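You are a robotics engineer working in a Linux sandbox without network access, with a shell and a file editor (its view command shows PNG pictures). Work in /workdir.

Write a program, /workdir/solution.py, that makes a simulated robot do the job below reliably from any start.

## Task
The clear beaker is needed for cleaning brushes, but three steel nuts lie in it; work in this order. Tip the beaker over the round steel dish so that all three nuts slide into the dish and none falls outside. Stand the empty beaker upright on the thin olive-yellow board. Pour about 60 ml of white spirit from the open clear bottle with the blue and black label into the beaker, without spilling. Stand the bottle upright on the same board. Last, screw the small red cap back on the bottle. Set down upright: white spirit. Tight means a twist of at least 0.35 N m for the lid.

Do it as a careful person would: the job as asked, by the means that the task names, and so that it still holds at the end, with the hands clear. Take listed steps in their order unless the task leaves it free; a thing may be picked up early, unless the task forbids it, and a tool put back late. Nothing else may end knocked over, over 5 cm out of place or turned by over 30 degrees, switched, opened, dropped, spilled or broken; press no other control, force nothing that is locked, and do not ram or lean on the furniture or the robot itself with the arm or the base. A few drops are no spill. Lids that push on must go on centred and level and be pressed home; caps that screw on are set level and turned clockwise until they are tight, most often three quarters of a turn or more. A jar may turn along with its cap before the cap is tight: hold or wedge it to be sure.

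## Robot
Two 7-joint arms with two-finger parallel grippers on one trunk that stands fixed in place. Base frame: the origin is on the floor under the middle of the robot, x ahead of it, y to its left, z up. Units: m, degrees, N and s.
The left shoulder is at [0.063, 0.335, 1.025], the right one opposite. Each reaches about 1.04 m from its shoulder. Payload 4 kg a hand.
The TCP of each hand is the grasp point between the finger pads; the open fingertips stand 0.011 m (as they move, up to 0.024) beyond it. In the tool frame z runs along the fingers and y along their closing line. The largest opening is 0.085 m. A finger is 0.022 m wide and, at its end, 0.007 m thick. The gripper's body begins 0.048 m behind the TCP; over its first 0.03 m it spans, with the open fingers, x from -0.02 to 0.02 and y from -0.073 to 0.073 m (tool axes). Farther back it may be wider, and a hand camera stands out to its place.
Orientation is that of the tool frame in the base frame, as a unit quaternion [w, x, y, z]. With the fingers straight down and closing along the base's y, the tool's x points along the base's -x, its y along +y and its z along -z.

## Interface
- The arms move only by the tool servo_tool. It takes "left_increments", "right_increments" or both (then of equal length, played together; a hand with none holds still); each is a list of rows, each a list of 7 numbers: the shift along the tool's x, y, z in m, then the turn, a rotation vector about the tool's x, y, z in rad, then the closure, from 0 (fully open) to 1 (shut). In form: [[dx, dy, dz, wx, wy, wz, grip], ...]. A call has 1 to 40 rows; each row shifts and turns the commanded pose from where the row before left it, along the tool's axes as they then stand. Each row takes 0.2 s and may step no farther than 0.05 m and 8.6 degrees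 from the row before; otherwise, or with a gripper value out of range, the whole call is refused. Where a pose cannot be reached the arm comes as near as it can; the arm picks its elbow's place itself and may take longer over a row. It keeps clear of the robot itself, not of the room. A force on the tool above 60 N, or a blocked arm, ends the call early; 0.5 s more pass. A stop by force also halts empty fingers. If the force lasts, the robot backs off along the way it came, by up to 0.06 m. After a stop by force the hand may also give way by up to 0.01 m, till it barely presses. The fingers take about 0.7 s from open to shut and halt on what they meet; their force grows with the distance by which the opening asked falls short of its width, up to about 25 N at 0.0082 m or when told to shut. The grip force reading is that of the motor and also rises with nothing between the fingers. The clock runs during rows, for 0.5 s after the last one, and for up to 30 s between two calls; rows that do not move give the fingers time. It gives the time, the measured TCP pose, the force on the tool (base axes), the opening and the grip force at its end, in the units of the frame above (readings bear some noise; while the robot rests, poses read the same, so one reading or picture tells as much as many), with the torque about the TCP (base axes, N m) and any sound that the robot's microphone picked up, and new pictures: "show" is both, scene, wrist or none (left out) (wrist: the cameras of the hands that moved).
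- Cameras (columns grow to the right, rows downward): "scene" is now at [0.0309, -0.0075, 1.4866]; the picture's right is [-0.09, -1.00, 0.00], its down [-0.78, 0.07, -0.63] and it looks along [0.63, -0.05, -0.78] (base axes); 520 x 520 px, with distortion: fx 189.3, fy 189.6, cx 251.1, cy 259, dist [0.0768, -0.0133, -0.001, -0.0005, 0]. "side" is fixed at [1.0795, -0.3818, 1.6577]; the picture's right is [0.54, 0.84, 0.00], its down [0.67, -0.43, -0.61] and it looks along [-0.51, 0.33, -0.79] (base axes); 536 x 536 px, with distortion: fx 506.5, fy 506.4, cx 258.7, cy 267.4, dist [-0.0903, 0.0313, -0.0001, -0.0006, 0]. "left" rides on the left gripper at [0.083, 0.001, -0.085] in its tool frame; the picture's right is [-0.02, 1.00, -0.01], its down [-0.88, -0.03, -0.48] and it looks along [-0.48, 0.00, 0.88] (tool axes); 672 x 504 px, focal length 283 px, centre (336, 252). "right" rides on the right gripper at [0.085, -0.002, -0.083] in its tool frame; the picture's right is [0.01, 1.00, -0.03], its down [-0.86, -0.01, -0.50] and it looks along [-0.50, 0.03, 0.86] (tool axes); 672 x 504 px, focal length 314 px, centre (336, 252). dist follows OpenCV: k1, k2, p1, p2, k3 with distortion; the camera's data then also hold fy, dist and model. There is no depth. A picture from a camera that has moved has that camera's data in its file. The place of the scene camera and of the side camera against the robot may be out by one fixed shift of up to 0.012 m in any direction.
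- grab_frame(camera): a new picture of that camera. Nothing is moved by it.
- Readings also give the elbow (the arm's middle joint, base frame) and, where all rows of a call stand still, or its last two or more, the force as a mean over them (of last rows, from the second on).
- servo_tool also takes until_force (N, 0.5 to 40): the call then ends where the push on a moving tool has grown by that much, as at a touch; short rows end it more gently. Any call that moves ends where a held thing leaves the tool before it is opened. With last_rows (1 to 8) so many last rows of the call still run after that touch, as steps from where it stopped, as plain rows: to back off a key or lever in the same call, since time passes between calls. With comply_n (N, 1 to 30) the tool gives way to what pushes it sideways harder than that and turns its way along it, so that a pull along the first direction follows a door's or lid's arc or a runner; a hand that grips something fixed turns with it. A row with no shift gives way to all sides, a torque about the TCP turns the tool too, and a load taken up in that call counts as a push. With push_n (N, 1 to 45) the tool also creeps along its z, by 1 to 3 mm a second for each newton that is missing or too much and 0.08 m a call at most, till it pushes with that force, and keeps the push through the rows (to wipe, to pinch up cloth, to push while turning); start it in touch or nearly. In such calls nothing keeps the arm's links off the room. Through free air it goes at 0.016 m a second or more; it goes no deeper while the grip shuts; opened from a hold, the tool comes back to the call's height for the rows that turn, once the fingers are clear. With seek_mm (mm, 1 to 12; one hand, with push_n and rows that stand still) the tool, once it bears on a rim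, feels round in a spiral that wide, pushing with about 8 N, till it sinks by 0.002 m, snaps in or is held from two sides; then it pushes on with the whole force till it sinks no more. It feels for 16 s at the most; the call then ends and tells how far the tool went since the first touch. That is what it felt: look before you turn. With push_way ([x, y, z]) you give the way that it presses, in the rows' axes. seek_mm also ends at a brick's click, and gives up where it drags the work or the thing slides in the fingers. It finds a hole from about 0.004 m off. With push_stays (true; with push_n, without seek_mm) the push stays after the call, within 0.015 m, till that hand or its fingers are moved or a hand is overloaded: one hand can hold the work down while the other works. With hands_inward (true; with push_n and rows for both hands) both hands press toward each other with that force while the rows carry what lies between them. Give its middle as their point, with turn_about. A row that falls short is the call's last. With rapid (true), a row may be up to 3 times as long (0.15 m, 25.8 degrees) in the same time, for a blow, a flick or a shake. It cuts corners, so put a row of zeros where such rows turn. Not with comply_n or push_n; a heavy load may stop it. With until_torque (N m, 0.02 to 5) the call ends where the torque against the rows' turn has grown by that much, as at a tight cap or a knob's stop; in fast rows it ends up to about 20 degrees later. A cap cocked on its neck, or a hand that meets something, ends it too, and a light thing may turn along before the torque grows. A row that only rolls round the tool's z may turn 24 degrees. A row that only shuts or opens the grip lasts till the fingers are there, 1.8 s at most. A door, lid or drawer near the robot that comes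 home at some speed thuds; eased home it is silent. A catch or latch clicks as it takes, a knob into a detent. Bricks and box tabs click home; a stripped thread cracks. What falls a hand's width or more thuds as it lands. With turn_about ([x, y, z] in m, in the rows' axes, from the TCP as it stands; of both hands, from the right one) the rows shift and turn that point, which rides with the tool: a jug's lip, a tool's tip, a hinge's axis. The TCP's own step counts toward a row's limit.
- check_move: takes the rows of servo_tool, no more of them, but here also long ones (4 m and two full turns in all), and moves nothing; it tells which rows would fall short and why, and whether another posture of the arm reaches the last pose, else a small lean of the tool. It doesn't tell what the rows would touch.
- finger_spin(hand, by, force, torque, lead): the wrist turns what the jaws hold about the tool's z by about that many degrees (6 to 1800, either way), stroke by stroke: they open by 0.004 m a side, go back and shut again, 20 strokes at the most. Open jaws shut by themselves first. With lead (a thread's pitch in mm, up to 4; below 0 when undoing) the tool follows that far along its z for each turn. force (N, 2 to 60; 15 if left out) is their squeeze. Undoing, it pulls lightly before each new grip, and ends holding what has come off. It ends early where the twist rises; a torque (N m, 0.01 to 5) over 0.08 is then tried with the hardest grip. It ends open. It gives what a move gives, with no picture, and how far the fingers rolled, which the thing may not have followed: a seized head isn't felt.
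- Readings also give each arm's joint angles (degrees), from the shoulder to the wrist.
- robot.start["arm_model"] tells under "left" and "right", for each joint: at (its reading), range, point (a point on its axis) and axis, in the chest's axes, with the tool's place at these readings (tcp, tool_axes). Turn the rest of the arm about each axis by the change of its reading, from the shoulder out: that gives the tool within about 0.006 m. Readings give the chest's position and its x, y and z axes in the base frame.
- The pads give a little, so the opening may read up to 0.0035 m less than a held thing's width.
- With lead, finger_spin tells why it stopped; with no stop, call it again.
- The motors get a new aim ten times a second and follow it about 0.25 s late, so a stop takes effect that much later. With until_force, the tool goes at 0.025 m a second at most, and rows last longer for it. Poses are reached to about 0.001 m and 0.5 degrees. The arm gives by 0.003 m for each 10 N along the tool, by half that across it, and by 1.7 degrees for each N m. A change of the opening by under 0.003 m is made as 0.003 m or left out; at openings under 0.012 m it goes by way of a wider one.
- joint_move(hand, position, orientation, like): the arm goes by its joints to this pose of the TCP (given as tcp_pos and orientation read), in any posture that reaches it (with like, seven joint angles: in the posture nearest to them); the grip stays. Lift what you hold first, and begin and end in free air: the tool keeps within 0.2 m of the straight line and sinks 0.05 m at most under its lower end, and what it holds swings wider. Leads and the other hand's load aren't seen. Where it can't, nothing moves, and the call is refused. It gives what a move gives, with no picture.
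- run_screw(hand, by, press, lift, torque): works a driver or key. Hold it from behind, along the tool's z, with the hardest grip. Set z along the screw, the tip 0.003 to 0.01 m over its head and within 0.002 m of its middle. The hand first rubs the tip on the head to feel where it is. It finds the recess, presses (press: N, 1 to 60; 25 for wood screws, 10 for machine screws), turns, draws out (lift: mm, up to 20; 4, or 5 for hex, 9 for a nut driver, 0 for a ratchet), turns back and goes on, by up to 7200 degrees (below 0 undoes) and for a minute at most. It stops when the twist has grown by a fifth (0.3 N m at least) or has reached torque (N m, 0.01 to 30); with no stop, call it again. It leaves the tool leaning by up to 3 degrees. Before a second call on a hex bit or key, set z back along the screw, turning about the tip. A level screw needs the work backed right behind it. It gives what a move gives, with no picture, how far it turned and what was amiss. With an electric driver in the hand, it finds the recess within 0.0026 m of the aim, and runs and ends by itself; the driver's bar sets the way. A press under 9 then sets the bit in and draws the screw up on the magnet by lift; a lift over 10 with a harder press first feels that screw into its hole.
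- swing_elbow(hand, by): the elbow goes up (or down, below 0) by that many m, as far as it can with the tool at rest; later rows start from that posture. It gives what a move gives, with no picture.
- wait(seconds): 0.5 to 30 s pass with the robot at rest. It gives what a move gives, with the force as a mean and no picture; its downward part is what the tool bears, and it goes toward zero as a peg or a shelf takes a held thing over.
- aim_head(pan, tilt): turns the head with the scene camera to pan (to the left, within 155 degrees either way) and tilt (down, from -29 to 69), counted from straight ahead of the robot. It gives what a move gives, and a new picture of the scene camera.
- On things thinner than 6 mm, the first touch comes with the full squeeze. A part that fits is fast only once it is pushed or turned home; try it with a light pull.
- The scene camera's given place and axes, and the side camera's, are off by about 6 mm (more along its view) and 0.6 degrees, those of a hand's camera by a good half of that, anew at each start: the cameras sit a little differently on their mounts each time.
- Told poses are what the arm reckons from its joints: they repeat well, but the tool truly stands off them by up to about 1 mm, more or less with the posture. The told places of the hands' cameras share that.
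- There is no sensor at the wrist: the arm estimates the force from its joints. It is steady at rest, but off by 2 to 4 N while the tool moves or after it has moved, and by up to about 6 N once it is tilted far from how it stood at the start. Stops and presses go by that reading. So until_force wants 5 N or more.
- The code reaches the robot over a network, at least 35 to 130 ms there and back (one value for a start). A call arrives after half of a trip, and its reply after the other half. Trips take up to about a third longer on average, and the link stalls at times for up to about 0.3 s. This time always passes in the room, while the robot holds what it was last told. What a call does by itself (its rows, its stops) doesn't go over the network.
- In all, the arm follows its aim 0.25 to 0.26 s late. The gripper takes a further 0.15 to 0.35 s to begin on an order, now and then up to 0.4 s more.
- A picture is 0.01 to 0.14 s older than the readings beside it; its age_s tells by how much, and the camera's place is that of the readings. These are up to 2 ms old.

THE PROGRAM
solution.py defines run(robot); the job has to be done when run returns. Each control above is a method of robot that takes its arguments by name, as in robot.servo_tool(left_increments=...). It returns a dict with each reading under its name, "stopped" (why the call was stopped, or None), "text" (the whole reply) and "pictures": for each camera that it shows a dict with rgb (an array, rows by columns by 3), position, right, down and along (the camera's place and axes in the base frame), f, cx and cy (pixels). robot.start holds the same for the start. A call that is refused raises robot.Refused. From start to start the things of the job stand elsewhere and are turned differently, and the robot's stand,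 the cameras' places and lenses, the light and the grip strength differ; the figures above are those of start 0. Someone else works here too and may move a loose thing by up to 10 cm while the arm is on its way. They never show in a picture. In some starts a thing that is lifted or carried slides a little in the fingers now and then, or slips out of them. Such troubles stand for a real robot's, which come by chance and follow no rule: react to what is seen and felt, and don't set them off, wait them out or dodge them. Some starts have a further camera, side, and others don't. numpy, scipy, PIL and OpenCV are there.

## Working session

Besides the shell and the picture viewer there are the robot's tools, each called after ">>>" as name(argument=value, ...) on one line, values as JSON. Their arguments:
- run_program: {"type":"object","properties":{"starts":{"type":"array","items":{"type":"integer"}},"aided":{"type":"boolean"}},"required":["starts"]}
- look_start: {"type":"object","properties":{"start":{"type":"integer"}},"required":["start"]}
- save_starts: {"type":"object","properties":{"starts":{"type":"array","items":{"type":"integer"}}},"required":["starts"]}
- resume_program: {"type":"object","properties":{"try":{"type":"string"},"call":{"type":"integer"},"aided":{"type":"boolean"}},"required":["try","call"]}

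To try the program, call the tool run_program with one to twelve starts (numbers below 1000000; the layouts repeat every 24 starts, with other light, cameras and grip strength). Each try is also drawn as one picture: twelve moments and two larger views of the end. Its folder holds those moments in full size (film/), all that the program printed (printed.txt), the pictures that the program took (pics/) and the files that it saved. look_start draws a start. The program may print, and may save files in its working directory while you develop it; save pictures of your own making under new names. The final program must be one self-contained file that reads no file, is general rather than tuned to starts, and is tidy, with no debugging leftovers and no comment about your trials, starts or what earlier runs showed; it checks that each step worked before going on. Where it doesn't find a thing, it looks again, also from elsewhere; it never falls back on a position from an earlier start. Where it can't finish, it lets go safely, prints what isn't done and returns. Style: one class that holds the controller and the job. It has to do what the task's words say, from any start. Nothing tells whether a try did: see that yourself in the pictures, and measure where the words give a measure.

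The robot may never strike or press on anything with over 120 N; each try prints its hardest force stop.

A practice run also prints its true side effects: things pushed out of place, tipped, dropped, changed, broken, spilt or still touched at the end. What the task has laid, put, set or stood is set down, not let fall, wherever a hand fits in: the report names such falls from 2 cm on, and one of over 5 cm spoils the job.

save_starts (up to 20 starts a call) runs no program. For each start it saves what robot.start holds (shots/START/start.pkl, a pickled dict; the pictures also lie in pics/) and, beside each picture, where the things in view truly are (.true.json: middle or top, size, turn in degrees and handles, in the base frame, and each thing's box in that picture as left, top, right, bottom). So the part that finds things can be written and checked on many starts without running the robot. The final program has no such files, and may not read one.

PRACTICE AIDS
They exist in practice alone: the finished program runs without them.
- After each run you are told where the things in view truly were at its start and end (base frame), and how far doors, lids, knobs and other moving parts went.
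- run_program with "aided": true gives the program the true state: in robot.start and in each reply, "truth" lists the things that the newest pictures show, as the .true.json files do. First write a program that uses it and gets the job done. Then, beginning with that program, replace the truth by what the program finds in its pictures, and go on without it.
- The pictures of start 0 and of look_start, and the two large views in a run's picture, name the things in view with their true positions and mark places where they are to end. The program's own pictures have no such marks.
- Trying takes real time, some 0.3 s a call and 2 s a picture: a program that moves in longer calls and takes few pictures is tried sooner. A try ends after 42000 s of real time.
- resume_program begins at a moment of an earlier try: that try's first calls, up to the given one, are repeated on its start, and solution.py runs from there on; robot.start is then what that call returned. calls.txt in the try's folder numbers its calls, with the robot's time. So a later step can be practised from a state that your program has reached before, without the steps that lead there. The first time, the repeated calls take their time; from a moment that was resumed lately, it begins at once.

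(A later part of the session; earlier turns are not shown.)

```bash
cd /workdir && cat src/d_see.py
```

```text
    # ---------------------------------------------------------------- cameras

    def view(self, hand, picture):
        axes = np.column_stack([picture["right"], picture["down"], picture["along"]])
        return SimpleNamespace(
            hand=hand, rgb=picture["rgb"].astype(np.float32), tints={}, focal=picture["f"],
            centre=np.array([picture["cx"], picture["cy"]]) - 0.5, tool=self.pose(hand),
            mount=np.linalg.inv(self.pose(hand)) @ frame(picture["position"], axes))

    def look(self, hand):
        return self.view(hand, self.robot.grab_frame(camera=hand)["pictures"][hand])

    def camera(self, view):
        return view.tool @ self.mount_error[view.hand] @ view.mount

    def project(self, view, points):
        camera = self.camera(view)
        local = (points - camera[:3, 3]) @ camera[:3, :3]
        return view.centre + view.focal * local[..., :2] / np.maximum(local[..., 2:], 1e-3)

    def cast(self, view, pixels, height):
        """Where the rays through these pixels meet a level plane."""
        camera = self.camera(view)
        rays = np.c_[(pixels - view.centre) / view.focal, np.ones(len(pixels))] @ camera[:3, :3].T
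        return camera[:3, 3] + rays * (height - camera[2, 3]) / rays[:, 2:]

    def tinted(self, view, colour):
        if colour not in view.tints:
            view.tints[colour] = tint(view.rgb / self.white[view.hand], colour)
        return view.tints[colour]

    def sample(self, view, colour, points):
        return lookup(self.tinted(view, colour), self.project(view, points))

    def votes(self, views, colour, points):
        """In how many of the views each of these points has a colour."""
        return sum(self.sample(view, colour, points) > 0.5 for view in views)

    def around(self, view, colour, curves, reach):
        """A colour's strength about this far left, right, ahead and behind along some curves."""
        pixels = self.project(view, curves)
        distance = np.linalg.norm(curves - self.camera(view)[:3, 3], axis=-1, keepdims=True)
        ahead = unit(np.gradient(pixels, axis=-2)) * (1.2 + reach * view.focal / distance)
        left = ahead[..., ::-1] * [1, -1]
        return [lookup(self.tinted(view, colour), pixels + offset)
                for offset in (left, -left, ahead, -ahead)]

    def balance(self, views):
        """Take the bench's colour as each camera's white."""
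        points = lattice(np.arange(0.6, 0.85, 0.01), np.arange(-0.3, 0.6, 0.01), self.bench)
        for hand in HANDS:
            seen = [lookup(view.rgb, self.project(view, points))
                    for view in views if view.hand == hand]
            self.white[hand] = np.nanmedian(seen, axis=(0, 1, 2))

    def find_mount(self, views):
        """Find how far a camera is shifted on its hand by where it sees the open fingers."""
        rgb = np.exp(np.mean([np.log(view.rgb + 1) for view in views], axis=0))
        still = SimpleNamespace(**{**vars(views[0]), "rgb": rgb, "tints": {}, "tool": np.eye(4)})
        ends = np.concatenate([PAD_EDGES, PAD_EDGES[:, ::-1] * [1, -1, 1]])
        edges = np.linspace(ends[:, 0], ends[:, 1], 8, axis=1)

        def score(shifts, coarse):
            left, right, *_ = self.around(still, "dark", edges - shifts[:, None, None], coarse / 1000)
            return np.nan_to_num(left - right).mean(axis=(1, 2))

        self.mount_error[still.hand][:3, 3] += search(score, [0.014] * 3, [0.002] * 3)[0]

    def matches(self, views):
        """Pairs of views, with the pixels at which both show the same stains of the bench."""
        points = lattice(np.arange(0.45, 1, 0.0015), np.arange(-0.55, 0.75, 0.0015), self.bench)
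        seeds = np.float32(np.mgrid[20:850:16, 20:350:16].reshape(2, -1).T)
        maps = []
        for view in views:
            grey = np.nan_to_num(self.sample(view, "dark", points), nan=-9)
            plain = (np.abs(grey) < 0.7) & (self.sample(view, "olive", points) < 0.5)
            grain = blurred(grey, 1.2) - blurred(grey, 5)
            grain /= np.sqrt(blurred(grain**2, 9)) + 1e-4
            maps.append((view, np.uint8(np.clip(128 + 40 * grain, 0, 255)),
                         lookup(cv2.blur(np.float32(plain), (35, 35)), seeds) > 0.99))
        for (first, one, plain), (second, other, also_plain) in combinations(maps, 2):
            here = seeds[plain & also_plain]
            if len(here) > 5:
                there, found, error = cv2.calcOpticalFlowPyrLK(
                    one, other, here, None, winSize=(31, 31), maxLevel=2)
                places = np.array([lookup(points, here), lookup(points, there)])
                good = (found[:, 0] > 0) & (error[:, 0] < 22) & np.isfinite(places[1, :, 0])
                yield [(view, self.project(view, place[good]))
                       for view, place in zip((first, second), places)]

    def calibrate(self, views):
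        """Find how the cameras truly sit on the hands, and the bench's height."""
        def agreement(height):
            grid = lattice(np.arange(0.4, 1, 0.005), np.arange(-0.6, 0.7, 0.005), height)
            votes = self.votes(views, "olive", grid)
            return np.sum(votes**3) / (np.sum(votes) + 1)

        def misfit(values):
            self.bench = values[6]
            for hand, twist in zip(HANDS, values[:6].reshape(2, 3)):
                self.mount_error[hand][:3, :3] = Rotation.from_rotvec(twist).as_matrix()
            gaps = [np.subtract(*(self.cast(*side, self.bench)[:, :2] for side in pair)).ravel()
                    for pair in pairs]
            return np.concatenate([*gaps, 0.15 * values[:6]])

        heights = np.arange(0.66, 0.86, 0.005)
        self.bench = heights.mean()
        self.balance(views)
        for hand in HANDS:
            self.find_mount([view for view in views if view.hand == hand])
        self.bench = max(heights, key=agreement)
        values = np.append(np.zeros(6), self.bench)
        for _ in range(2):
            pairs = list(self.matches(views))
            values = least_squares(misfit, values, loss="cauchy", f_scale=0.001).x
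            misfit(values)

    # ---------------------------------------------------------------- finding things

    def likeness(self, views, name, poses, slack):
        """How much of a thing's outline each view shows, for each of these poses of it."""
        scores = []
        for view, (colour, side, curve) in product(views, self.outline[name]):
            curves, reach = carried(poses, curve), slack + (0.0018 if side == "on" else 0.0003)
            left, right, ahead, behind = self.around(view, colour, curves, reach)
            if side == "on":
                contrast = np.minimum(ahead, behind) - np.maximum(left, right)
            elif side == "beside":
                contrast = np.abs(left - right) - np.abs(ahead - behind)
            else:
                outward = curves - curves.mean(axis=1, keepdims=True)
                near = np.sum(outward * (self.camera(view)[:3, 3] - curves), axis=-1) > 0
                sign = np.where(near == (side == "above"), 1, -1)
                contrast = sign * (left - right) - np.abs(ahead - behind)
            scores.append(np.tanh(np.fmax(contrast, 0) / CONTRAST[colour]).mean(axis=-1))
        return np.reshape(scores, (len(views), -1, len(poses))).mean(axis=1)

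    def locate(self, views, name, pose, spans):
        """Shift a thing from a pose to where the views show it; also gives each view's score."""
        sight = np.mean([unit(pose[:3, 3] + self.outline[name][-1][2].mean(axis=0)
                              - self.camera(view)[:3, 3]) for view in views], axis=0)
        axes = np.array([pose[:3, 0], pose[:3, 1], unit(sight)])

        def score(offsets, coarse):
            shifts = offsets @ axes
            seen = self.likeness(views, name, shifted(pose, shifts), 0.002 * coarse)
            return np.sum(seen**2, axis=0) - 0.02 * (shifts[:, 2] / 0.005) ** 2

        pose = shifted(pose, search(score, [*spans, 0], [0.004] * 3)[0] @ axes)
        return pose[:3, 3], self.likeness(views, name, pose[None], 0.0003)[:, 0]

    def find_back(self, views):
        """The front of the green machine limits how far the hands may reach."""
        grid = lattice(np.arange(0.6, 1.25, 0.005), np.arange(-0.3, 0.9, 0.005), self.bench)
        points = grid[cv2.medianBlur(np.uint8(self.votes(views, "green", grid) >= 2), 5) > 0]
        if not len(points):
            raise LookupError("the back of the bench is not in sight")
        depths = points @ heading(np.arange(-16, 17)).T
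        fronts = np.percentile(depths, 0.3, axis=0)
        best = np.argmax(np.sum(depths < fronts + 0.015, axis=0))
        self.back = heading(best - 16), fronts[best] - 0.045

    def find_board(self, views):
        """Fit a rectangle round the olive patch on the bench that is most like the board."""
        top, (normal, limit) = self.bench + BOARD_SIZE[2], self.back
        grid = lattice(np.arange(0.35, 1.05, 0.0015), np.arange(-0.55, 0.4, 0.0015), top)
        votes = self.votes(views, "olive", grid) * (grid @ normal < limit + 0.03)
        count, labels, stats, _ = cv2.connectedComponentsWithStats(
            cv2.medianBlur(np.uint8(votes >= max(2, votes.max() / 2)), 7))
        boxes = [cv2.minAreaRect(np.float32(1000 * grid[labels == label][:, :2]))
                 for label in range(1, count) if stats[label, cv2.CC_STAT_AREA] > 8000]
        misfits = [np.abs(np.sort(box[1]) / 1000 - BOARD_SIZE[:2]).max() for box in boxes]
        if min(misfits, default=1) > 0.03:
            raise LookupError("the board is not in sight")
        box = boxes[np.argmin(misfits)]
        middle, sides = np.array(box[:2]) / 1000
        self.board = SimpleNamespace(middle=np.append(middle, top), length=max(sides),
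                                     width=min(sides), axis=heading(box[2] + 90 * np.argmax(sides)))
        corners = np.c_[cv2.boxPoints(box) / 1000 - middle, np.zeros(4)]
        self.outline["board"] = [("olive", "beside", np.linspace(start, end, 14)[1:-1])
                                 for start, end in zip(corners, np.roll(corners, 1, axis=0))]

    def lookout(self, hand, index=0, focus=None):
        """A pose from which a hand overlooks the bench, or looks at one place on it."""
        place, yaw, pitch = LOOKOUTS[hand][index]
        if focus is not None:
            sight = unit(focus - place)
            yaw = np.clip(azimuth(sight), -55, 55)
            pitch = np.clip(np.degrees(np.arcsin(-sight[2])) - 15, 20, 55)
        return frame(place, aim(yaw, pitch))

    def look_around(self, focus=None):
        """Views from all lookouts of the free hands."""
        free, views = [hand for hand in LOOKOUTS if self.load[hand] is None], []
        go = self.swing_to if self.back is None else self.travel
        for hand in free:
            go(hand, self.lookout(hand))
        for hand, index in product(free, (1, 2, 0)):
            go(hand, self.lookout(hand, index, focus))
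            views.append(self.look(hand))
        return views

    def find(self, name, views, near=None):
        """Search for a thing near a place, or else all over the bench."""
        if name == "board":
            self.find_board(views)
            return
        middle, spans = ([0.7, 0.05], (0.26, 0.62)) if near is None else (near[:2], (0.2, 0.2))
        place, scores = self.locate(views, name, frame([*middle, self.bench]), spans)
        if name == "cap":
            self.cap_pose = self.cap_lie(views, place)
            scores = self.likeness(views, name, self.cap_pose[None], 0.0003)[:, 0]
        if np.sort(scores)[-2] < 0.25:
            raise LookupError(f"the {name} is not in sight")
        self.at[name] = place

    def cap_lie(self, views, place):
        """The pose of the cap at a place: upright, upside down or on its side."""
        def poses(offsets):
            rotations = turn(UP, offsets[:, 2]) @ turn([0, 1, 0], tilt)
            middles = (place + offsets) * [1, 1, 0] + (self.bench + rest) * UP
            return frame(middles, rotations) @ frame(-half * UP)

        def score(offsets, coarse):
            return np.sum(self.likeness(views, "cap", poses(offsets), 0.002 * coarse) ** 2, axis=0)

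        def hollowness(view, end):
            facing = unit(end[:3, 3] - self.camera(view)[:3, 3]) @ end[:3, 2]
            rings = carried(end, np.array([ring(0.0148, 0), ring(0.008, 0)]))
            rim, middle = np.median(lookup(view.rgb, self.project(view, rings))[..., 0], axis=1)
            return max(facing - 0.3, 0) * np.nan_to_num(0.87 - middle / (rim + 1))

        half, fits = HEIGHT["cap"] / 2, []
        for tilt, rest in ((0, half), (90, RADIUS["cap"])):
            offset, seen = search(score, [0.012, 0.012, tilt], [0.004, 0.004, 15])
            fits.append((-seen, poses(offset[None])[0]))
        pose = cheapest(fits)
        ends = pose, pose @ frame(2 * half * UP, turn([0, 1, 0], 180))
        return max(ends, key=lambda end: sum(hollowness(view, end) for view in views))

    def survey(self):
        """Find the bench and all things; look again from elsewhere for what isn't seen."""
        views = self.first_views + self.look_around()
        self.calibrate(views)
        self.find_back(views)
        for name in ("board", *RADIUS):
            try:
                self.find(name, views)
            except LookupError:
                self.find(name, [view for side in (-0.3, 0.4)
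                                 for view in self.look_around(np.array([0.7, side, self.bench]))])
        self.cap_home = self.at["cap"].copy()

    def find_missing(self):
        name, place = self.missing
        views = self.look_around(place)
        try:
            self.find(name, views, place)
        except LookupError:
            self.find(name, views + self.look_around())
        self.missing = None

    def spotted(self, name, place, views):
        """Where a thing is that should be at this place. The last view is the newest."""
        found, scores = self.locate(views, name, frame(place), (0.008, 0.008))
        rival = self.locate(views[-1:], name, frame(place), (0.11, 0.11))[1][0]
        in_view = np.isfinite(self.sample(views[-1], "dark", found + self.outline[name][-1][2]))
        if scores[-1] < max(0.15, in_view.mean() * rival / 1.6):
            self.missing = name, place
            raise LookupError(f"the {name} is not where it was")
        return found if len(views) > 1 or np.linalg.norm(found - place) > 0.005 else place

    def track(self, name, views):
        self.at[name] = self.spotted(name, self.at[name], views)

    def find_neck(self, views, pose):
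        """How far the bottle's neck is from where it would be with the bottle in this pose."""
        place, scores = self.locate(views, "neck", pose, (0.016, 0.016))
        if scores.max() < 0.06:
            raise LookupError("the bottle's neck is not in sight")
        return place - pose[:3, 3]

    def follow_neck(self, view):
        """Note how far the tilted bottle has turned between the finger pads."""
        load, tool = self.load["right"], self.pose("right")
        sweep = np.cross([0, 1, 0], carried(load.seat, CAP_SEAT * UP)[0])
        drift = self.find_neck([view], tool @ load.seat) @ tool[:3, :3] @ unit(sweep)
        if abs(drift) > 0.005:
            angle = np.degrees(drift / np.linalg.norm(sweep))
            load.seat = turned(load.seat, np.zeros(3), [0, 1, 0], angle)

    def check_load(self, hand):
        """Make sure that the load is still held. Tells how far it has slid since the last look."""
        load, view, width = self.load[hand], self.look(hand), self.now[f"{hand}_grip_width"]
        squash = (width + 0.0025) / (2 * RADIUS["bottle"]) if load.name == "bottle" else 1
        tool = view.tool @ np.diag([1, squash, 1, 1])
        axes = np.array([load.seat[:3, 2], np.cross([0, 1, 0], load.seat[:3, 2])])

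        def score(slips, coarse):
            poses = tool @ shifted(load.seat, slips @ axes)
            seen = self.likeness([view], load.name, poses, 0.0015 * coarse + 0.0003)[0]
            return seen * np.exp(-np.sum((slips / [0.08, 0.02]) ** 2, axis=1))

        slip, seen = search(score, [0.036, 0.009], [0.003, 0.003])
        if seen < 0.07 or width < 1.5 * RADIUS[load.name]:
            raise RuntimeError(f"the {load.name} has slipped from the fingers")
        if seen < 1.25 * search(score, [0, 0], [0.0007, 0.0007])[1]:
            slip = np.zeros(2)
        load.seat, load.slid = shifted(load.seat, slip @ axes), load.slid + slip
        return np.linalg.norm(slip)

    def beaker_is_empty(self):
        view = self.look("left")
        places = lattice(*[np.arange(-25, 26) / 1000] * 2, 0)
        places = places[np.linalg.norm(places, axis=-1) < 0.025]
        poses = view.tool @ self.load["left"].seat @ frame(places)
        return self.likeness([view], "nut", poses, 0.0003).max() < 0.46

    def gauge(self, view):
        """The millilitres in the beaker, and how bluish its bottom is.

        The first drops lay a bluish film on the olive board; more liquid shows as a pale band
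        on the beaker's front wall, whose wavy top is followed column by column.
        """
        foot, pitch = self.at["beaker"], 0.0003
        front = azimuth(self.camera(view)[:3, 3] - foot) + np.arange(-55, 55, 0.5)
        wall = foot + 0.033 * heading(front) + np.arange(-35, 200)[:, None, None] * pitch * UP
        colours = np.log(np.nan_to_num(lookup(view.rgb, self.project(view, wall))) + 8)
        haze = np.mean(colours[50:150] @ [-1, 0, 1])
        pale = cv2.morphologyEx(blurred(colours @ [0.25, 0.25, 0.5], 2), cv2.MORPH_OPEN,
                                np.ones((9, 25)))
        rises = pale[8:70] - pale[:62]
        upward = np.argmax(rises, axis=0) + np.arange(10, 170)[:, None]
        dimmest = np.minimum.accumulate(np.take_along_axis(pale, upward, axis=0))
        falls = dimmest[:-8] - dimmest[8:]
        banded = np.minimum(rises.max(axis=0), falls.max(axis=0)) > 0.07
        if banded.mean() < 0.4:
            return 0.0, haze
        depths = (np.argmax(falls, axis=0)[banded] + 10) * pitch
        return ML_PER_METRE * np.percentile(depths, [30, 50, 70]).mean(), haze

    def contents(self):
        """The gauge's mean over a few pictures, which evens out the sloshing."""
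        return np.mean([self.gauge(self.look("left")) for _ in range(3)], axis=0)
```

```bash
cd /workdir && cat src/e_job.py
```

```text
    # ---------------------------------------------------------------- handling

    def approach(self, hand, name, styles):
        """Bring the open fingers round a standing thing, watching it on the way."""
        grasp = self.side_grasp(hand, name, self.at[name], styles)
        grip, views = shifted(grasp, -self.at[name]), []
        self.travel(hand, self.overlook(grasp))
        for way, step in (([(STAND_OFF + 0.015, 0.03), (STAND_OFF, 0)], 0.025),
                          ([(STAND_OFF - 0.012, 0), (0, 0)], 0.012)):
            views.append(self.look(hand))
            self.track(name, views)
            grasp = shifted(grip, self.at[name])
            self.move(hand, [backed(grasp, *offsets) for offsets in way], step=step)

    def withdraw(self, hand):
        """Open the fingers and take them from round a thing: up if they point down, else back."""
        grasp = self.goal[hand]
        if grasp[2, 2] < -0.6:
            self.jaws(hand, max(self.opening[hand], 0.062))
            self.move(hand, [shifted(grasp, 0.06 * UP)], step=0.015)
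            self.jaws(hand, JAW_SPAN)
        else:
            self.jaws(hand, JAW_SPAN)
            self.move(hand, [backed(grasp, STAND_OFF), self.overlook(grasp)], step=0.018)

    def close_on(self, hand, name):
        if name == "bottle":
            self.squeeze(hand, 14)
        else:
            self.pinch(hand, name)
        across = self.goal[hand][:3, 1]
        self.at[name] += across * (across @ (self.pose(hand)[:3, 3] - self.at[name]))

    def lift(self, hand, name):
        """Grip the thing between the fingers and raise it a little."""
        self.close_on(hand, name)
        origin = frame(self.at.pop(name))
        self.load[hand] = SimpleNamespace(name=name, origin=origin, slid=0.0, way_back=[],
                                          seat=np.linalg.inv(self.pose(hand)) @ origin)
        self.guide(hand, [shifted(origin, CARRY_HEIGHT * UP)], step=0.01)

    def guide(self, hand, way, step=0.02):
        """Move the load through these poses of its own, and make up for a slide in the fingers."""
        load = self.load[hand]
        self.move(hand, way @ np.linalg.inv(load.seat), step=step, swing=5)
        if self.check_load(hand):
            self.move(hand, way[-1:] @ np.linalg.inv(load.seat), step=0.01)

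    def carry(self, hand, pose):
        """Carry the load upright to where this tool pose would hold it, looking at it often."""
        way = dense(self.route(hand, self.goal[hand], pose)) @ self.load[hand].seat
        for part in np.array_split(way, len(way) // 10 + 1):
            self.guide(hand, part)

    def take(self, hand, name, styles):
        if self.load[hand] is None:
            self.approach(hand, name, styles)
            self.lift(hand, name)

    def set_down(self, hand):
        """Lower the load from its carrying height till it stands, and let go of it."""
        self.move(hand, [shifted(self.goal[hand], (0.014 - CARRY_HEIGHT) * UP)], step=0.01)
        if not self.lower(hand, 0.034):
            raise RuntimeError("nothing bears the load")
        load, self.load[hand] = self.load[hand], None
        self.at[load.name] = (self.pose(hand) @ load.seat)[:3, 3]
        self.jaws(hand, JAW_SPAN)

    def put_back(self, hand):
        load = self.load[hand]
        self.carry(hand, shifted(load.origin, CARRY_HEIGHT * UP) @ np.linalg.inv(load.seat))
        self.set_down(hand)
        self.withdraw(hand)

    def spot(self, name):
        """Where on the board a thing is to stand; the bottle gets the end that is handier."""
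        ends = [self.board.middle + side * (self.board.length / 2 - 0.054) * self.board.axis
                for side in (-1, 1)]
        shun = self.shoulder["right"] if name == "beaker" else self.at["beaker"]
        return max(ends, key=lambda end: np.linalg.norm(end - shun))

    def on_board(self, name):
        offset = self.at[name] - self.board.middle
        along, across = abs(offset @ self.board.axis), abs(offset @ np.cross(UP, self.board.axis))
        return max(along - self.board.length / 2, across - self.board.width / 2) < -0.035

    def put_on_board(self, hand):
        name, plans = self.load[hand].name, []
        spot = self.spot(name)
        for skew in range(-60, 61, 10):
            pose = self.upright(hand, spot, self.bearing(hand, spot) + skew)
            way = [backed(pose, share * STAND_OFF) for share in (0, 0.5, 1)]
            plans.append((self.cost(hand, way) + (skew / 60) ** 2, pose))
        self.carry(hand, shifted(cheapest(plans), (CARRY_HEIGHT - BOARD_SIZE[2]) * UP))
        self.board.middle = self.spotted("board", self.board.middle, [self.look(OTHER[hand])])
        drift = (self.spot(name) - spot) * [1, 1, 0]
        if np.linalg.norm(drift) > 0.008:
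            self.carry(hand, shifted(self.goal[hand], drift))
        self.set_down(hand)
        self.move(hand, [backed(self.goal[hand], STAND_OFF, 0.002)], step=0.015)
        self.track(name, [self.look(hand)])
        self.move(hand, [backed(self.goal[hand], 0.02, 0.03)])
        if not self.on_board(name):
            raise RuntimeError(f"the {name} does not stand on the board")

    def bring_over(self, hand, name, stages, sides):
        """Carry the load to a receiver and tilt it to 60 degrees; gives the style of tipping."""
        load, target = self.load[hand], self.at[name]
        style = self.tipping(hand, name, stages, sides)
        self.carry(hand, self.tilted(hand, target, stages[0], *style))
        self.track(name, [self.look("left")])
        if not self.slid_far(hand):
            way = [self.tilted(hand, self.at[name], stage, *style)
                   for stage in stages if stage[0] <= 60] @ load.seat
            load.way_back = way[::-1]
            self.guide(hand, way)
        if self.slid_far(hand):
            raise RuntimeError(f"the {load.name} has slid too far in the fingers")
        self.spotted(name, self.at[name], [self.look("left")])
        return style

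    def slid_far(self, hand):
        return np.linalg.norm(self.load[hand].slid) > 0.003 + HEIGHT[self.load[hand].name] / 11

    def straighten(self, hand):
        """Take a tilted load back upright by the way that it came."""
        load = self.load[hand]
        cosine = (self.goal[hand] @ load.seat)[2, 2]
        way, load.way_back = [pose for pose in load.way_back if pose[2, 2] > cosine + 0.01], []
        if way:
            self.guide(hand, way)

    # ---------------------------------------------------------------- the beaker

    def empty_beaker(self):
        self.take("left", "beaker", BEAKER_GRASPS)
        style = self.bring_over("left", "dish", TIP_STAGES, (50, -50, 60, -60, 40, -40))
        way = [self.tilted("left", self.at["dish"], stage, *style) for stage in TIP_STAGES]
        self.move("left", way[3:5], swing=5)
        self.move("left", way[5:], swing=2)
        self.now = self.robot.wait(seconds=0.5)
        self.move("left", way[:1:-1], step=0.02)
        self.straighten("left")
        if not self.beaker_is_empty():
            raise RuntimeError("a nut is still in the beaker")

    def stand_beaker(self):
        self.take("left", "beaker", BEAKER_GRASPS)
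        self.put_on_board("left")

    # ---------------------------------------------------------------- the white spirit

    def watch_beaker(self):
        """Put the left camera where it sees the beaker's wall and the bottle's mouth."""
        foot, plans = self.at["beaker"], []
        for skew in range(-40, 21, 10):
            pose = backed(frame(foot, aim(self.bearing("left", foot) + skew, 5)), 0.10, 0.075)
            plans.append((self.cost("left", [pose]) + ((skew + 10) / 40) ** 2, pose))
        self.travel("left", cheapest(plans))
        self.track("beaker", [self.look("left")])

    def meter(self, tilt, pose_at):
        """Tilt on in steps till the dose, with what is on its way, has run; then tilt back."""
        readings, limit, wet = [], POUR_STAGES[-1, 0], False
        while tilt < limit:
            readings.append((self.now["clock"], *self.contents()))
            seconds, gain, _ = np.subtract(readings[-1], readings[-3:][0])
            _, amount, haze = readings[-1]
            if not wet and (amount > 0 or haze - readings[0][2] > 0.04):
                limit, wet = min(limit, tilt + 5.5), True
            flow = np.clip(gain / max(seconds, 1), 0.5, 14)
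            time_left = (DOSE - amount) / flow - AFTERFLOW_TIME
            if time_left < 0.9:
                time.sleep(max(time_left, 0))
                break
            if time_left < 2.5:
                self.now = self.robot.wait(seconds=0.5)
                continue
            if not wet:
                self.follow_neck(self.look("left"))
            tilts = tilt + np.array([0.7] if wet else [0.75, 1.5])
            tilt = tilts[-1]
            if not self.servo("right", [pose_at(each) for each in tilts]):
                break
        self.servo("right", [pose_at(tilt - back) for back in (4, 9, 13, 15)])
        return tilt

    def pour(self):
        self.watch_beaker()
        self.take("right", "bottle", BOTTLE_GRASPS)
        style, tilt = self.bring_over("right", "beaker", POUR_STAGES, (70, 80, 60, 50)), 68

        def pose_at(angle):
            stage = [np.interp(angle, POUR_STAGES[:, 0], column) for column in POUR_STAGES.T]
            return self.tilted("right", self.at["beaker"], stage, *style)

        for _ in range(3):
            self.follow_neck(self.look("left"))
            self.move("right", [pose_at(tilt)], step=0.008, swing=2)
            tilt = self.meter(tilt, pose_at) - 3
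            self.now = self.robot.wait(seconds=0.5)
            self.amount = self.contents()[0]
            if not 0 < self.amount < DOSE - 6:
                break
        self.straighten("right")

    def stand_bottle(self):
        self.travel("left", self.lookout("left", 1))
        self.take("right", "bottle", BOTTLE_GRASPS)
        self.put_on_board("right")

    # ---------------------------------------------------------------- the cap

    def topple_plan(self):
        """A way (there, on with the cap, away) for giving a fallen cap a quarter turn.

        The side of the cap that the fingers point to comes to lie below. A cap on its side whose
        open end faces the robot is righted by way of lying upside down.
        """
        half, top = HEIGHT["cap"] / 2, self.cap_pose[:3, 2]
        middle, plans = self.cap_pose[:3, 3] + half * top, []
        on_side = abs(top[2]) < 0.5
        before, after = (RADIUS["cap"], half) if on_side else (half, RADIUS["cap"])
        yaws = azimuth(top) + np.arange(0, 360, 180 if on_side else 20)
        for yaw, swivel, spot in product(yaws, range(-90, 91, 30), (self.cap_home, middle)):
            tips = middle + (after - 0.0085) * heading(yaw) - (before - 0.0105) * UP
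            grasp = frame(tips, aim(yaw, 38)) @ frame(-0.022 * UP)
            steep, end = (turned(grasp, middle, heading(yaw + 90), angle) for angle in (52, 90))
            across = frame([*spot[:2], self.bench + after], turn(UP, swivel)) @ frame(-middle)
            way = [shifted(pose, rise * UP) for pose, rise in (
                (steep, 0.06), (grasp, 0.04), (grasp, 0), (grasp, 0.02), (steep, 0.025),
                (across @ steep, 0.025), (across @ end, 0.02), (across @ end, 0.001),
                (across @ end, 0.045), (across @ steep, 0.06))]
            price = self.cost("right", dense(way), ignore=["cap"], floor=0)
            detour = abs(swivel) / 90 + (spot is middle) + 25 * max(top @ heading(yaw), 0)
            plans.append((price + detour, way))
        way = cheapest(plans)
        return way[:3], way[3:8], way[8:]

    def topple_cap(self):
        there, on, away = self.topple_plan()
        self.travel("right", there[0])
        if not self.reachable("right", there + on + away):
            raise RuntimeError("the arm cannot turn the cap over")
        self.missing = "cap", self.at["cap"]
        self.opening["right"] = 0.062
        self.move("right", there, step=0.012)
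        self.pinch("right", "cap")
        self.move("right", on, step=0.008)
        self.jaws("right", 0.05)
        self.move("right", away, step=0.012)
        self.jaws("right", JAW_SPAN)
        self.find_missing()

    def cap_plan(self):
        """The best grasp on the cap, and the yaws at which a stroke begins and ends."""
        cap, neck, plans = self.at["cap"], self.at["bottle"] + CAP_SEAT * UP, []
        for rank, (pitch, stroke) in enumerate(CAP_GRASPS):
            sine, cosine = np.sin(np.radians(pitch)), np.cos(np.radians(pitch))
            tool = frame([-0.012 * cosine, 0, 0.004 + 0.023 * sine + 0.011 * cosine], aim(0, pitch))
            picks, strokes = [], []
            for skew in range(-90, 91, 15):
                grasp = frame(cap, turn(UP, self.bearing("right", cap) + skew)) @ tool
                way = [grasp, shifted(grasp, 0.05 * UP), shifted(grasp, 0.11 * UP)]
                picks.append((self.cost("right", way, ignore=["cap"], floor=0) + (skew / 90) ** 2,
                              grasp))
                yaws = self.bearing("right", neck) + skew + np.linspace(stroke, -stroke, 5) / 2
                way = [frame(neck, turn(UP, yaw)) @ tool for yaw in yaws]
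                way = self.beside_neck(way[0]) + way
                strokes.append((self.cost("right", way, ignore=["bottle"]) + (skew / 90) ** 2,
                                yaws[[0, -1]]))
            pick, swing = (min(each, key=lambda plan: plan[0]) for each in (picks, strokes))
            plans.append((pick[0] + swing[0] + 0.3 * rank, (pick[1], swing[1])))
        return cheapest(plans)

    @staticmethod
    def beside_neck(seated):
        """Two poses over that of the seated cap, from which the cap does not hide the neck."""
        behind = backed(seated, 0.01 + 0.05 * seated[2, 0], 0.055)
        return [shifted(behind, side * behind[:3, 1]) for side in (0.03, -0.03)]

    def take_cap(self):
        grasp, self.stroke = self.cap_plan()
        grip, views = shifted(grasp, -self.at["cap"]), []
        self.travel("right", shifted(grasp, 0.11 * UP))
        self.opening["right"] = 0.062
        for heights, step in (([0.03], 0.02), ([0.02, 0], 0.008)):
            views.append(self.look("right"))
            self.track("cap", views)
            self.move("right", [shifted(grip, self.at["cap"] + each * UP) for each in heights], step)
        self.track("cap", views + [self.look("right")])
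        self.lift("right", "cap")

    def seat_cap(self):
        """Set the cap level on the neck, whose place is taken from two views beside it."""
        def over(clearance):
            foot = self.at["bottle"] + (CAP_SEAT + clearance) * UP
            return self.upright("right", foot, self.stroke[0])

        def seated():
            return abs(self.pose("right")[2, 3] - over(0)[2, 3]) < 0.008

        self.travel("right", over(0.055))
        for _ in range(4):
            self.check_load("right")
            views = []
            for pose in self.beside_neck(over(0)):
                self.move("right", [pose])
                views.append(self.look("right"))
            self.at["bottle"] += self.find_neck(views, frame(self.at["bottle"]))
            self.move("right", [over(0.045), over(0.024)], step=0.012)
            if self.lower("right", 0.034, force=7):
                if not seated():
                    down = self.goal["right"][:3, :3].T @ -UP
                    self.servo("right", [self.goal["right"]] * 2, push_n=7, seek_mm=4,
                               push_way=down.tolist())
                    self.goal["right"] = self.pose("right")
                if seated():
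                    cap = (self.goal["right"] @ self.load["right"].seat)[:3, 3]
                    self.at["bottle"][:2], self.load["right"] = cap[:2], None
                    self.cap_grip = shifted(self.goal["right"], -self.at["bottle"])
                    return
            self.move("right", [over(0.055)], step=0.01)
        self.put_back("right")
        self.missing = "cap", self.at["cap"]
        raise RuntimeError("the cap does not go on the neck")

    def twist(self, angle, **options):
        """Turn the right hand about the neck, following the thread."""
        angles = np.linspace(0, angle, int(abs(angle) / 6) + 2)[1:]
        poses = [shifted(turned(self.goal["right"], self.at["bottle"], UP, each),
                         each / 360 * 0.003 * UP) for each in angles]
        self.servo("right", poses, **options)

    def screw_cap(self):
        """Turn the cap stroke by stroke till the hand on the bottle feels that it is tight."""
        begin, end = self.stroke
        parts = int(np.ceil((begin - end) / 45))
        for _ in range(int(900 / (begin - end))):
            idle = self.now["left_wrist_torque"][2]
            for _ in range(parts):
                self.twist((end - begin) / parts, until_torque=1.2)
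                if idle - self.now["left_wrist_torque"][2] > 0.42:
                    return
            self.jaws("right", 0.048)
            self.twist((begin - pointing(self.goal["right"]) + 90) % 360 - 90)
            self.pinch("right", "cap")
        raise RuntimeError("the cap does not get tight")

    def cap_bottle(self):
        for _ in range(5):
            if self.cap_pose[2, 2] < 0.5:
                self.topple_cap()
        if self.load["right"] is None:
            self.travel("right", self.lookout("right"))
        self.approach("left", "bottle", STEADYING_GRASPS)
        self.close_on("left", "bottle")
        if self.cap_grip is None:
            if self.load["right"] is None:
                self.take_cap()
            self.seat_cap()
        else:
            self.travel("right", shifted(self.cap_grip, self.at["bottle"] + 0.06 * UP))
            self.move("right", [shifted(self.cap_grip, self.at["bottle"])], step=0.012)
            self.pinch("right", "cap")
        self.screw_cap()
        self.withdraw("right")
        self.withdraw("left")

    # ---------------------------------------------------------------- the whole job

    def step_back(self):
        """Take the hands clear and see that both things still stand on the board."""
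        self.travel("right", self.lookout("right", 0, self.board.middle))
        self.travel("left", self.lookout("left", 0, self.board.middle))
        views = [self.look(hand) for hand in HANDS]
        for name in ("beaker", "bottle"):
            self.at[name], scores = self.locate(views, name, frame(self.at[name]), (0.016, 0.016))
            if scores.max() < 0.2 or not self.on_board(name):
                raise RuntimeError(f"the {name} is no longer seen on the board")

    def recover(self):
        """After a mishap: right the loads, free the hands and find what has gone astray."""
        for hand in reversed(HANDS):
            load = self.load[hand]
            if load is not None and self.holds(hand):
                self.straighten(hand)
                continue
            if load is not None:
                place = np.append((self.pose(hand) @ load.seat)[:2, 3], self.bench)
                self.at[load.name], self.missing, self.load[hand] = place, (load.name, place), None
            if self.opening[hand] < JAW_SPAN or self.back and self.crowding(hand, self.goal[hand][None]):
                self.withdraw(hand)
        if self.missing:
            self.find_missing()
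        for hand in HANDS:
            if self.load[hand] is not None and self.slid_far(hand):
                self.put_back(hand)

    def holds(self, hand):
        width, felt = self.jaws(hand, self.opening[hand])
        return felt > 5 and width > 1.5 * RADIUS[self.load[hand].name]

    def attempt(self, what, action, *arguments):
        """Carry out an action; tells whether it worked."""
        try:
            action(*arguments)
        except (LookupError, RuntimeError, self.robot.Refused) as trouble:
            print(f"Could not {what}: {trouble}")
            return False
        return True

    def run(self):
        plan = [("find the things", self.survey),
                ("tip the nuts into the dish", self.empty_beaker),
                ("stand the beaker on the board", self.stand_beaker),
                ("pour 60 ml of white spirit", self.pour),
                ("stand the bottle on the board", self.stand_bottle),
                ("screw the cap on", self.cap_bottle),
                ("check the result", self.step_back)]
        steps, mishaps = plan, 0
        while steps and mishaps < 5:
            if self.attempt(*steps[0]):
                steps, mishaps = steps[1:], 0
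                continue
            mishaps += 1
            if not any(self.attempt("recover", self.recover) for _ in range(3)):
                break
        for hand in HANDS:
            if self.load[hand] is not None:
                self.attempt("put the load back", self.put_back, hand)
        undone = [what for what, action in plan if (what, action) in steps
                  or action == self.pour and abs(self.amount - DOSE) > DOSE / 6]
        print(f"The beaker holds about {self.amount:.0f} ml.")
        print("Not done: " + "; ".join(undone) if undone else "The job is done.")


def run(robot):
    Job(robot).run()
```

```bash
cd /workdir && cat dev/wrap.py dev/dry.py dev/x_mis.py dev/lg.py dev/build.sh dev/ed.py; ls runs | tail -30
```

```text
# ======== practice wrapper
import pickle, time, traceback, inspect
np.set_printoptions(precision=4, suppress=True, linewidth=170)
NAMES = {'beaker': 'lab beaker', 'dish': 'steel parts dish', 'bottle': 'white spirit bottle', 'cap': 'lid', 'board': 'painted hardboard offcut'}
class Spy:
    def __init__(s, r):
        s.job = None; s.r = r; s.start = r.start; s.Refused = r.Refused; s.log = []; s.T = {}; s.n = 0; s.clock = 0; s.fresh = {}
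        s.note('start', {}, r.start)
    def note(s, name, kw, rep):
        tag = '/'.join(f.function for f in inspect.stack(0)[2:12][::-1] if f.function not in ('run', 'call', '<module>', '<listcomp>', 'main', '_run_module_as_main', '_run_code'))
        d = {k: v for k, v in rep.items() if k not in ('pictures', 'text')}
        d['cams'] = {c: {k: v for k, v in p.items() if k != 'rgb'} for c, p in (rep.get('pictures') or {}).items()}
        s.log.append(dict(n=s.n, call=name, kw=kw, tag=tag, rep=d))
        s.clock = rep.get('clock', s.clock)
        if rep.get('pictures'):
            for t in rep.get('truth') or []:
                s.T[t['name']] = t; s.fresh[t['name']] = s.n
            s.nuts = [t['centre'] for t in rep.get('truth') or [] if 'nut' in t['name']]
        if rep.get('heard'): print('  HEARD', s.n, tag, rep['heard'])
        if rep.get('stopped') and 'as much as was asked' not in rep['stopped'] and 'it sank' not in rep['stopped'] and 'squeeze' not in tag: print('  STOP', s.n, tag[-40:], s.clock, rep['stopped'][11:100])
        for k in rep:
            if 'out of reach' in k: print('  REACH', s.n, tag, k[:60], str(rep[k])[:60])
    def __getattr__(s, name):
        def call(**kw):
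            if s.job: s.log[-1]['state'] = pickle.dumps({k: v for k, v in vars(s.job).items() if k not in ('robot', 'now', 'first_views')})
            s.n += 1
            try: rep = getattr(s.r, name)(**kw)
            except s.Refused as e:
                print('  REFUSED', s.n, name, str(e)[:150]); raise
            s.note(name, kw, rep); return rep
        return call
def tfoot(t): return np.array([*t['centre'][:2], t['foot_top_z'][0]])
class Watch(Job):
    DRY = False
    def truth(s, name):
        return s.robot.T[NAMES[name]] if s.robot.fresh.get(NAMES[name]) == s.robot.n else None
    def track(s, name, views):
        Job.track(s, name, views); t = s.truth(name)
        if t and (np.linalg.norm(s.at[name] - tfoot(t)) > .007 or t['tilt'] > 2): print('  OFF', name, s.robot.n, ((s.at[name] - tfoot(t)) * 1e3).round(), t['tilt'])
    def check_load(s, hand):
        d = Job.check_load(s, hand); L = s.load[hand]; t = s.truth(L.name); e = np.zeros(3)
        if t: e = np.array(t['centre']) - carried(s.pose(hand) @ L.seat, HEIGHT[L.name] / 2 * UP[None])[0]
        if d > .004 or np.linalg.norm(e) > .007: print('  SLID', L.name, s.robot.n, round(d * 1e3), 'err', (e * 1e3).round())
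        return d
    def find_neck(s, views, pose):
        d = Job.find_neck(s, views, pose)
        if np.linalg.norm(d) > .006: print(' neck', s.robot.n, (d * 1e3).round())
        return d
    def gauge(s, view):
        g = Job.gauge(s, view); P = s.pose('right') @ s.load['right'].seat
        s.robot.log[-1]['gauge'] = (s.now['clock'], np.degrees(np.arccos(P[2, 2])), *g); return g
    def meter(s, tilt, pose_at):
        return tilt + 5 if s.DRY else Job.meter(s, tilt, pose_at)
    def servo(s, hand, poses, **o):
        if 'seek_mm' in o: print(' seek', s.robot.n)
        return Job.servo(s, hand, poses, **o)
KIND = Watch
def main(job): job.run()
def run(robot):
    spy = Spy(robot); t0 = time.time()
    try:
        job = spy.job = KIND(spy); main(job)

    except Exception: traceback.print_exc(limit=-3)
    finally:
        pickle.dump(spy.log, open('log.pkl', 'wb')); print('calls', spy.n, 'clock', spy.clock, 'real', round(time.time() - t0))
Watch.DRY = True
class Mis(Watch):
    DRY = True
    def survey(s):
        Job.survey(s); s.rng = np.random.default_rng(int(s.bench * 1e7)); s.done = set()
    def off(s, name):
        if name in s.done: return
        s.done.add(name); d = s.rng.uniform(.02, .1) * heading(s.rng.uniform(0, 360)); print('MOVE', name, s.robot.n, (d * 1e3).round())
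        if name == 'board': s.board.middle = s.board.middle + d
        else: s.at[name] = s.at[name] + d
    def approach(s, hand, name, styles): s.off(name); Job.approach(s, hand, name, styles)
    def bring_over(s, hand, name, *a):
        if name == 'dish': s.off(name)
        return Job.bring_over(s, hand, name, *a)
    def put_on_board(s, hand): s.off('board'); Job.put_on_board(s, hand)
    def take_cap(s): s.off('cap'); Job.take_cap(s)
KIND = Mis
import pickle,sys,glob,numpy as np
np.set_printoptions(precision=4,suppress=True,linewidth=200)
def load(r): return pickle.load(open(f'/workdir/runs/{r}/log.pkl','rb'))
if __name__=='__main__':
    L=load(sys.argv[1]);a,b=int(sys.argv[2]),int(sys.argv[3]);h=sys.argv[4];nm=sys.argv[5:] 
    o='left' if h=='right' else 'right'
    for e in L[a:b]:
        r=e['rep'];s='%d %s %s'%(e['n'],e['call'][:5],'/'.join(e['tag'].split('/')[-3:]))
        if 'clock' in r: s+=' t%.1f %s F%s T%s w%s %s oT%s %s'%(r['clock'],r[h+'_tcp_pos'],r[h+'_ft_force'],r[h+'_wrist_torque'][2],r[h+'_grip_width'],r[h+'_grip_force'],r[o+'_wrist_torque'][2],'STOP' if r['stopped'] else '')
        for t in r.get('truth') or []:
            if any(n in t['name'] for n in nm) and r['cams']: s+=' %s %s %s'%(t['centre'],t['yaw'],t['tilt'])
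        print(s)
#!/bin/sh
# usage: build.sh [extra files appended]
cd /workdir && cat src/*.py "$@" > solution.py && python3 -c "import solution"
def sub(p,*pairs):
    p='/workdir/'+(p if '/' in p else 'src/'+p);s=open(p).read()
    for a,b in pairs:
        assert s.count(a)==1,(p,a,s.count(a))
        s=s.replace(a,b)
    open(p,'w').write(s)
def method(p,name,text):
    import re
    p='/workdir/src/'+p;s=open(p).read()
    m=re.search(r'^    def %s\(.*?(?=^    def |^    @|^    # ---|^def |\Z)'%name,s,re.S|re.M)
    tail=m.group(0)[len(m.group(0).rstrip()):]
    open(p,'w').write(s[:m.start()]+(text.strip('\n')+tail if text else '')+s[m.end():])
016_start22
016_start23
016_start28
016_start29
017_start11
017_start13
017_start14
017_start21
017_start23
017_start3
018_start0
018_start11
018_start15
018_start20
018_start22
018_start4
018_start5
018_start9
019_start13
019_start22
019_start9
020_start13
020_start22
020_start9
021_start1
021_start17
021_start19
021_start6
021_start8
021_start9
```

```bash
cd /workdir/dev && cat ../runs/021_start1/printed.txt | cut -c1-200; python3 lg.py 021_start1 170 228 left bottle | cut -c1-220
```

```text
MOVE beaker 14 [68. 56.  0.]
Could not tip the nuts into the dish: the beaker is not where it was
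MOVE dish 39 [73.  3.  0.]
Could not tip the nuts into the dish: the dish is not where it was
Could not tip the nuts into the dish: the dish is not where it was
MOVE board 83 [-12.  47.   0.]
Could not stand the beaker on the board: the board is not where it was
MOVE bottle 114 [ 67. -21.   0.]
Could not pour 60 ml of white spirit: the bottle is not where it was
MOVE cap 188 [-96.   5.   0.]
Could not screw the cap on: the cap is not where it was
  HEARD 223 attempt/cap_bottle/close_on/squeeze/jaws/servo/servo crack
Could not screw the cap on: the bottle is not between the fingers
 seek 257
  STOP 274 t/cap_bottle/screw_cap/twist/servo/servo 545.3 row 8 (left hand): the held thing left the tool; the commanded pose is now the measured o
  STOP 275 pt/cap_bottle/screw_cap/jaws/servo/servo 547.2 row 2 (left hand): the held thing left the tool; the commanded pose is now the measured o
  STOP 280 t/cap_bottle/screw_cap/twist/servo/servo 556.4 row 6 (left hand): the held thing left the tool; the commanded pose is now the measured o
  STOP 287 t/cap_bottle/screw_cap/twist/servo/servo 569.5 row 8 (right hand): the torque grew by the amount asked; the commanded pose is now the me
The beaker holds about 0 ml.
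Not done: pour 60 ml of white spirit
calls 302 clock 607.0 real 1085
170 servo move/servo/servo t332.3 [0.5202, 0.0999, 1.0495] F[0.4, -3.1, -1.9] T0.5 w0.0851 0.0 oT0.63 
171 servo lower/servo/servo t333.7 [0.5201, 0.0998, 1.0495] F[0.4, -3.0, -1.8] T0.49 w0.0851 0.0 oT0.55 STOP
172 servo jaws/servo/servo t335.0 [0.5201, 0.0999, 1.0495] F[0.5, -3.1, -1.8] T0.48 w0.0851 0.1 oT0.5 
173 servo jaws/servo/servo t336.0 [0.5201, 0.0999, 1.0495] F[0.4, -3.0, -1.9] T0.5 w0.0851 0.1 oT0.51 
174 servo move/servo/servo t337.9 [0.5201, 0.0999, 1.0495] F[0.4, -3.0, -1.9] T0.48 w0.0851 0.0 oT0.35 
175 grab_ put_on_board/put_on_board/look [0.628, -0.119, 0.892] -168.0 0
176 servo move/servo/servo t339.5 [0.5201, 0.0999, 1.0494] F[0.4, -3.1, -1.8] T0.5 w0.0851 0.1 oT0.58 
177 servo move/servo/servo t342.2 [0.5201, 0.0999, 1.0495] F[0.4, -3.1, -1.9] T0.5 w0.0851 0.1 oT0.54 
178 joint cap_bottle/travel/swing_to t347.8 [0.5201, 0.0999, 1.0495] F[0.2, -2.9, -0.9] T0.34 w0.0851 0.0 oT0.32 
179 joint approach/travel/swing_to t355.8 [0.5315, -0.1044, 1.0145] F[-0.7, -5.2, -1.5] T0.79 w0.0851 0.1 oT0.36 
180 servo move/servo/servo t357.3 [0.531, -0.1039, 0.9647] F[-2.6, -4.3, 1.0] T0.72 w0.0851 0.0 oT0.35 
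181 grab_ approach/approach/look [0.628, -0.119, 0.892] -168.0 0
182 servo move/servo/servo t359.4 [0.5616, -0.1077, 0.8547] F[-2.3, -6.2, 0.8] T1.15 w0.0851 0.2 oT0.36 
183 grab_ approach/approach/look [0.628, -0.119, 0.892] -168.0 0
184 servo move/servo/servo t361.8 [0.6291, -0.1191, 0.8542] F[-3.8, -4.3, -0.4] T0.9 w0.0851 0.0 oT0.34 
185 servo jaws/servo/servo t363.4 [0.6287, -0.1188, 0.8546] F[-2.0, -4.0, -0.4] T1.05 w0.0686 3.6 oT0.34 
186 servo jaws/servo/servo t364.3 [0.6286, -0.1189, 0.8546] F[-1.9, -3.8, -0.3] T1.05 w0.0686 3.8 oT0.36 
187 servo jaws/servo/servo t366.1 [0.6286, -0.1191, 0.8547] F[-2.8, -4.6, -0.3] T1.1 w0.066 10.3 oT0.35 
188 servo jaws/servo/servo t367.0 [0.6284, -0.1193, 0.8548] F[-3.0, -4.6, -0.4] T1.03 w0.0657 11.7 oT0.33 
189 joint take_cap/travel/swing_to t374.0 [0.6284, -0.1192, 0.8548] F[-3.5, -4.6, -0.5] T0.95 w0.0657 12.0 oT-0.18 
190 grab_ take_cap/take_cap/look [0.628, -0.119, 0.892] -169.0 0
191 servo jaws/servo/servo t375.5 [0.6284, -0.1193, 0.8548] F[-3.2, -4.8, -0.5] T1.02 w0.0657 12.4 oT-0.19 
192 servo jaws/servo/servo t376.5 [0.6284, -0.1193, 0.8548] F[-3.2, -4.7, -0.6] T0.94 w0.0657 11.7 oT-0.19 
193 servo move/servo/servo t378.2 [0.6284, -0.1193, 0.8548] F[-2.9, -4.9, -0.5] T0.95 w0.0657 12.2 oT-0.03 
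194 servo jaws/servo/servo t379.8 [0.6284, -0.1193, 0.8548] F[-3.1, -4.8, -0.5] T1.01 w0.0657 12.4 oT-0.02 
195 servo jaws/servo/servo t380.7 [0.6284, -0.1193, 0.8548] F[-3.4, -4.7, -0.4] T0.99 w0.0657 11.9 oT0.01 
196 servo jaws/servo/servo t382.4 [0.6284, -0.1193, 0.8548] F[-3.0, -4.8, -0.6] T0.99 w0.0851 0.1 oT-0.01 
197 servo jaws/servo/servo t383.4 [0.6284, -0.1193, 0.8548] F[-3.1, -4.8, -0.5] T0.99 w0.0851 0.1 oT-0.02 
198 servo move/servo/servo t386.5 [0.5299, -0.104, 0.9647] F[-1.7, -4.9, 0.4] T0.79 w0.0851 0.2 oT-0.02 
199 joint look_around/travel/swing_to t393.0 [0.5297, -0.1043, 0.9644] F[-1.0, -5.5, 0.8] T0.98 w0.0851 0.0 oT0.27 
200 servo move/servo/servo t394.6 [0.5297, -0.1046, 1.0145] F[0.2, -2.2, -0.2] T0.26 w0.0851 0.1 oT0.3 
201 joint look_around/travel/swing_to t399.2 [0.4998, 0.3605, 1.0799] F[0.0, -4.7, 0.4] T0.54 w0.0851 0.0 oT0.18 
202 joint look_around/travel/swing_to t405.4 [0.5001, 0.3601, 1.0799] F[-1.6, -2.9, -0.4] T0.33 w0.0851 0.0 oT0.12 
203 grab_ find_missing/look_around/look [0.628, -0.119, 0.892] -169.0 0
204 joint look_around/travel/swing_to t406.7 [0.5002, 0.3601, 1.08] F[-1.7, -2.8, -0.3] T0.25 w0.0851 0.0 oT0.17 
205 grab_ find_missing/look_around/look [0.628, -0.119, 0.892] -169.0 0
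206 joint look_around/travel/swing_to t417.2 [0.5001, 0.3601, 1.0799] F[-0.8, -3.8, -0.5] T0.46 w0.0851 0.0 oT-0.07 
207 grab_ find_missing/look_around/look [0.628, -0.119, 0.892] -169.0 0
208 joint look_around/travel/swing_to t424.3 [0.5202, 0.0998, 1.0505] F[-0.1, -2.8, 0.5] T0.49 w0.0851 0.0 oT-0.13 
209 grab_ find_missing/look_around/look [0.628, -0.119, 0.892] -169.0 0
210 joint look_around/travel/swing_to t425.8 [0.5503, 0.1606, 1.0399] F[-0.9, -6.7, -1.4] T0.85 w0.0851 0.1 oT-0.15 
211 grab_ find_missing/look_around/look [0.628, -0.119, 0.892] -169.0 0
212 joint look_around/travel/swing_to t428.1 [0.5001, 0.36, 1.08] F[-0.1, -5.3, 0.7] T0.57 w0.0851 0.0 oT-0.11 
213 grab_ find_missing/look_around/look [0.628, -0.119, 0.892] -169.0 0
214 joint cap_bottle/travel/swing_to t435.1 [0.5, 0.3599, 1.0801] F[-0.1, -5.2, 0.4] T0.7 w0.0851 0.0 oT0.24 
215 joint approach/travel/swing_to t445.4 [0.5296, -0.1042, 1.0147] F[0.1, -5.4, -0.2] T0.86 w0.0851 0.1 oT0.29 
216 servo move/servo/servo t447.0 [0.5297, -0.1043, 0.9645] F[-2.3, -3.3, 0.9] T0.71 w0.0851 0.0 oT0.28 
217 grab_ approach/approach/look [0.628, -0.119, 0.892] -169.0 0
218 servo move/servo/servo t449.1 [0.5593, -0.1086, 0.8541] F[-2.5, -3.6, -0.3] T0.75 w0.0851 0.3 oT0.27 
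219 grab_ approach/approach/look [0.628, -0.119, 0.892] -169.0 0
220 servo move/servo/servo t451.5 [0.6291, -0.1196, 0.8543] F[-3.0, -3.5, -0.1] T0.83 w0.0851 0.1 oT0.27 
221 servo jaws/servo/servo t452.8 [0.6291, -0.1198, 0.8543] F[-1.5, -2.8, -0.5] T0.59 w0.0693 3.2 oT0.29 
222 servo jaws/servo/servo t453.8 [0.6291, -0.1199, 0.8543] F[-1.4, -2.7, -0.4] T0.59 w0.0693 2.9 oT0.27 
223 servo jaws/servo/servo t456.0 [0.6287, -0.1201, 0.8542] F[-0.8, -4.0, -0.5] T0.78 w0.0663 0.7 oT0.26 STOP
224 servo jaws/servo/servo t456.9 [0.6287, -0.1201, 0.8543] F[-1.4, -3.6, -0.4] T0.8 w0.064 5.7 oT0.27 
225 servo jaws/servo/servo t458.3 [0.6287, -0.1201, 0.8543] F[-1.3, -3.6, -0.5] T0.76 w0.0851 0.0 oT0.25 
226 servo jaws/servo/servo t459.2 [0.6287, -0.1201, 0.8543] F[-1.3, -3.7, -0.5] T0.76 w0.0851 0.2 oT0.26 
227 servo move/servo/servo t462.4 [0.5301, -0.1049, 0.9647] F[-2.5, -4.7, -1.3] T0.68 w0.0851 0.1 oT0.26 
```

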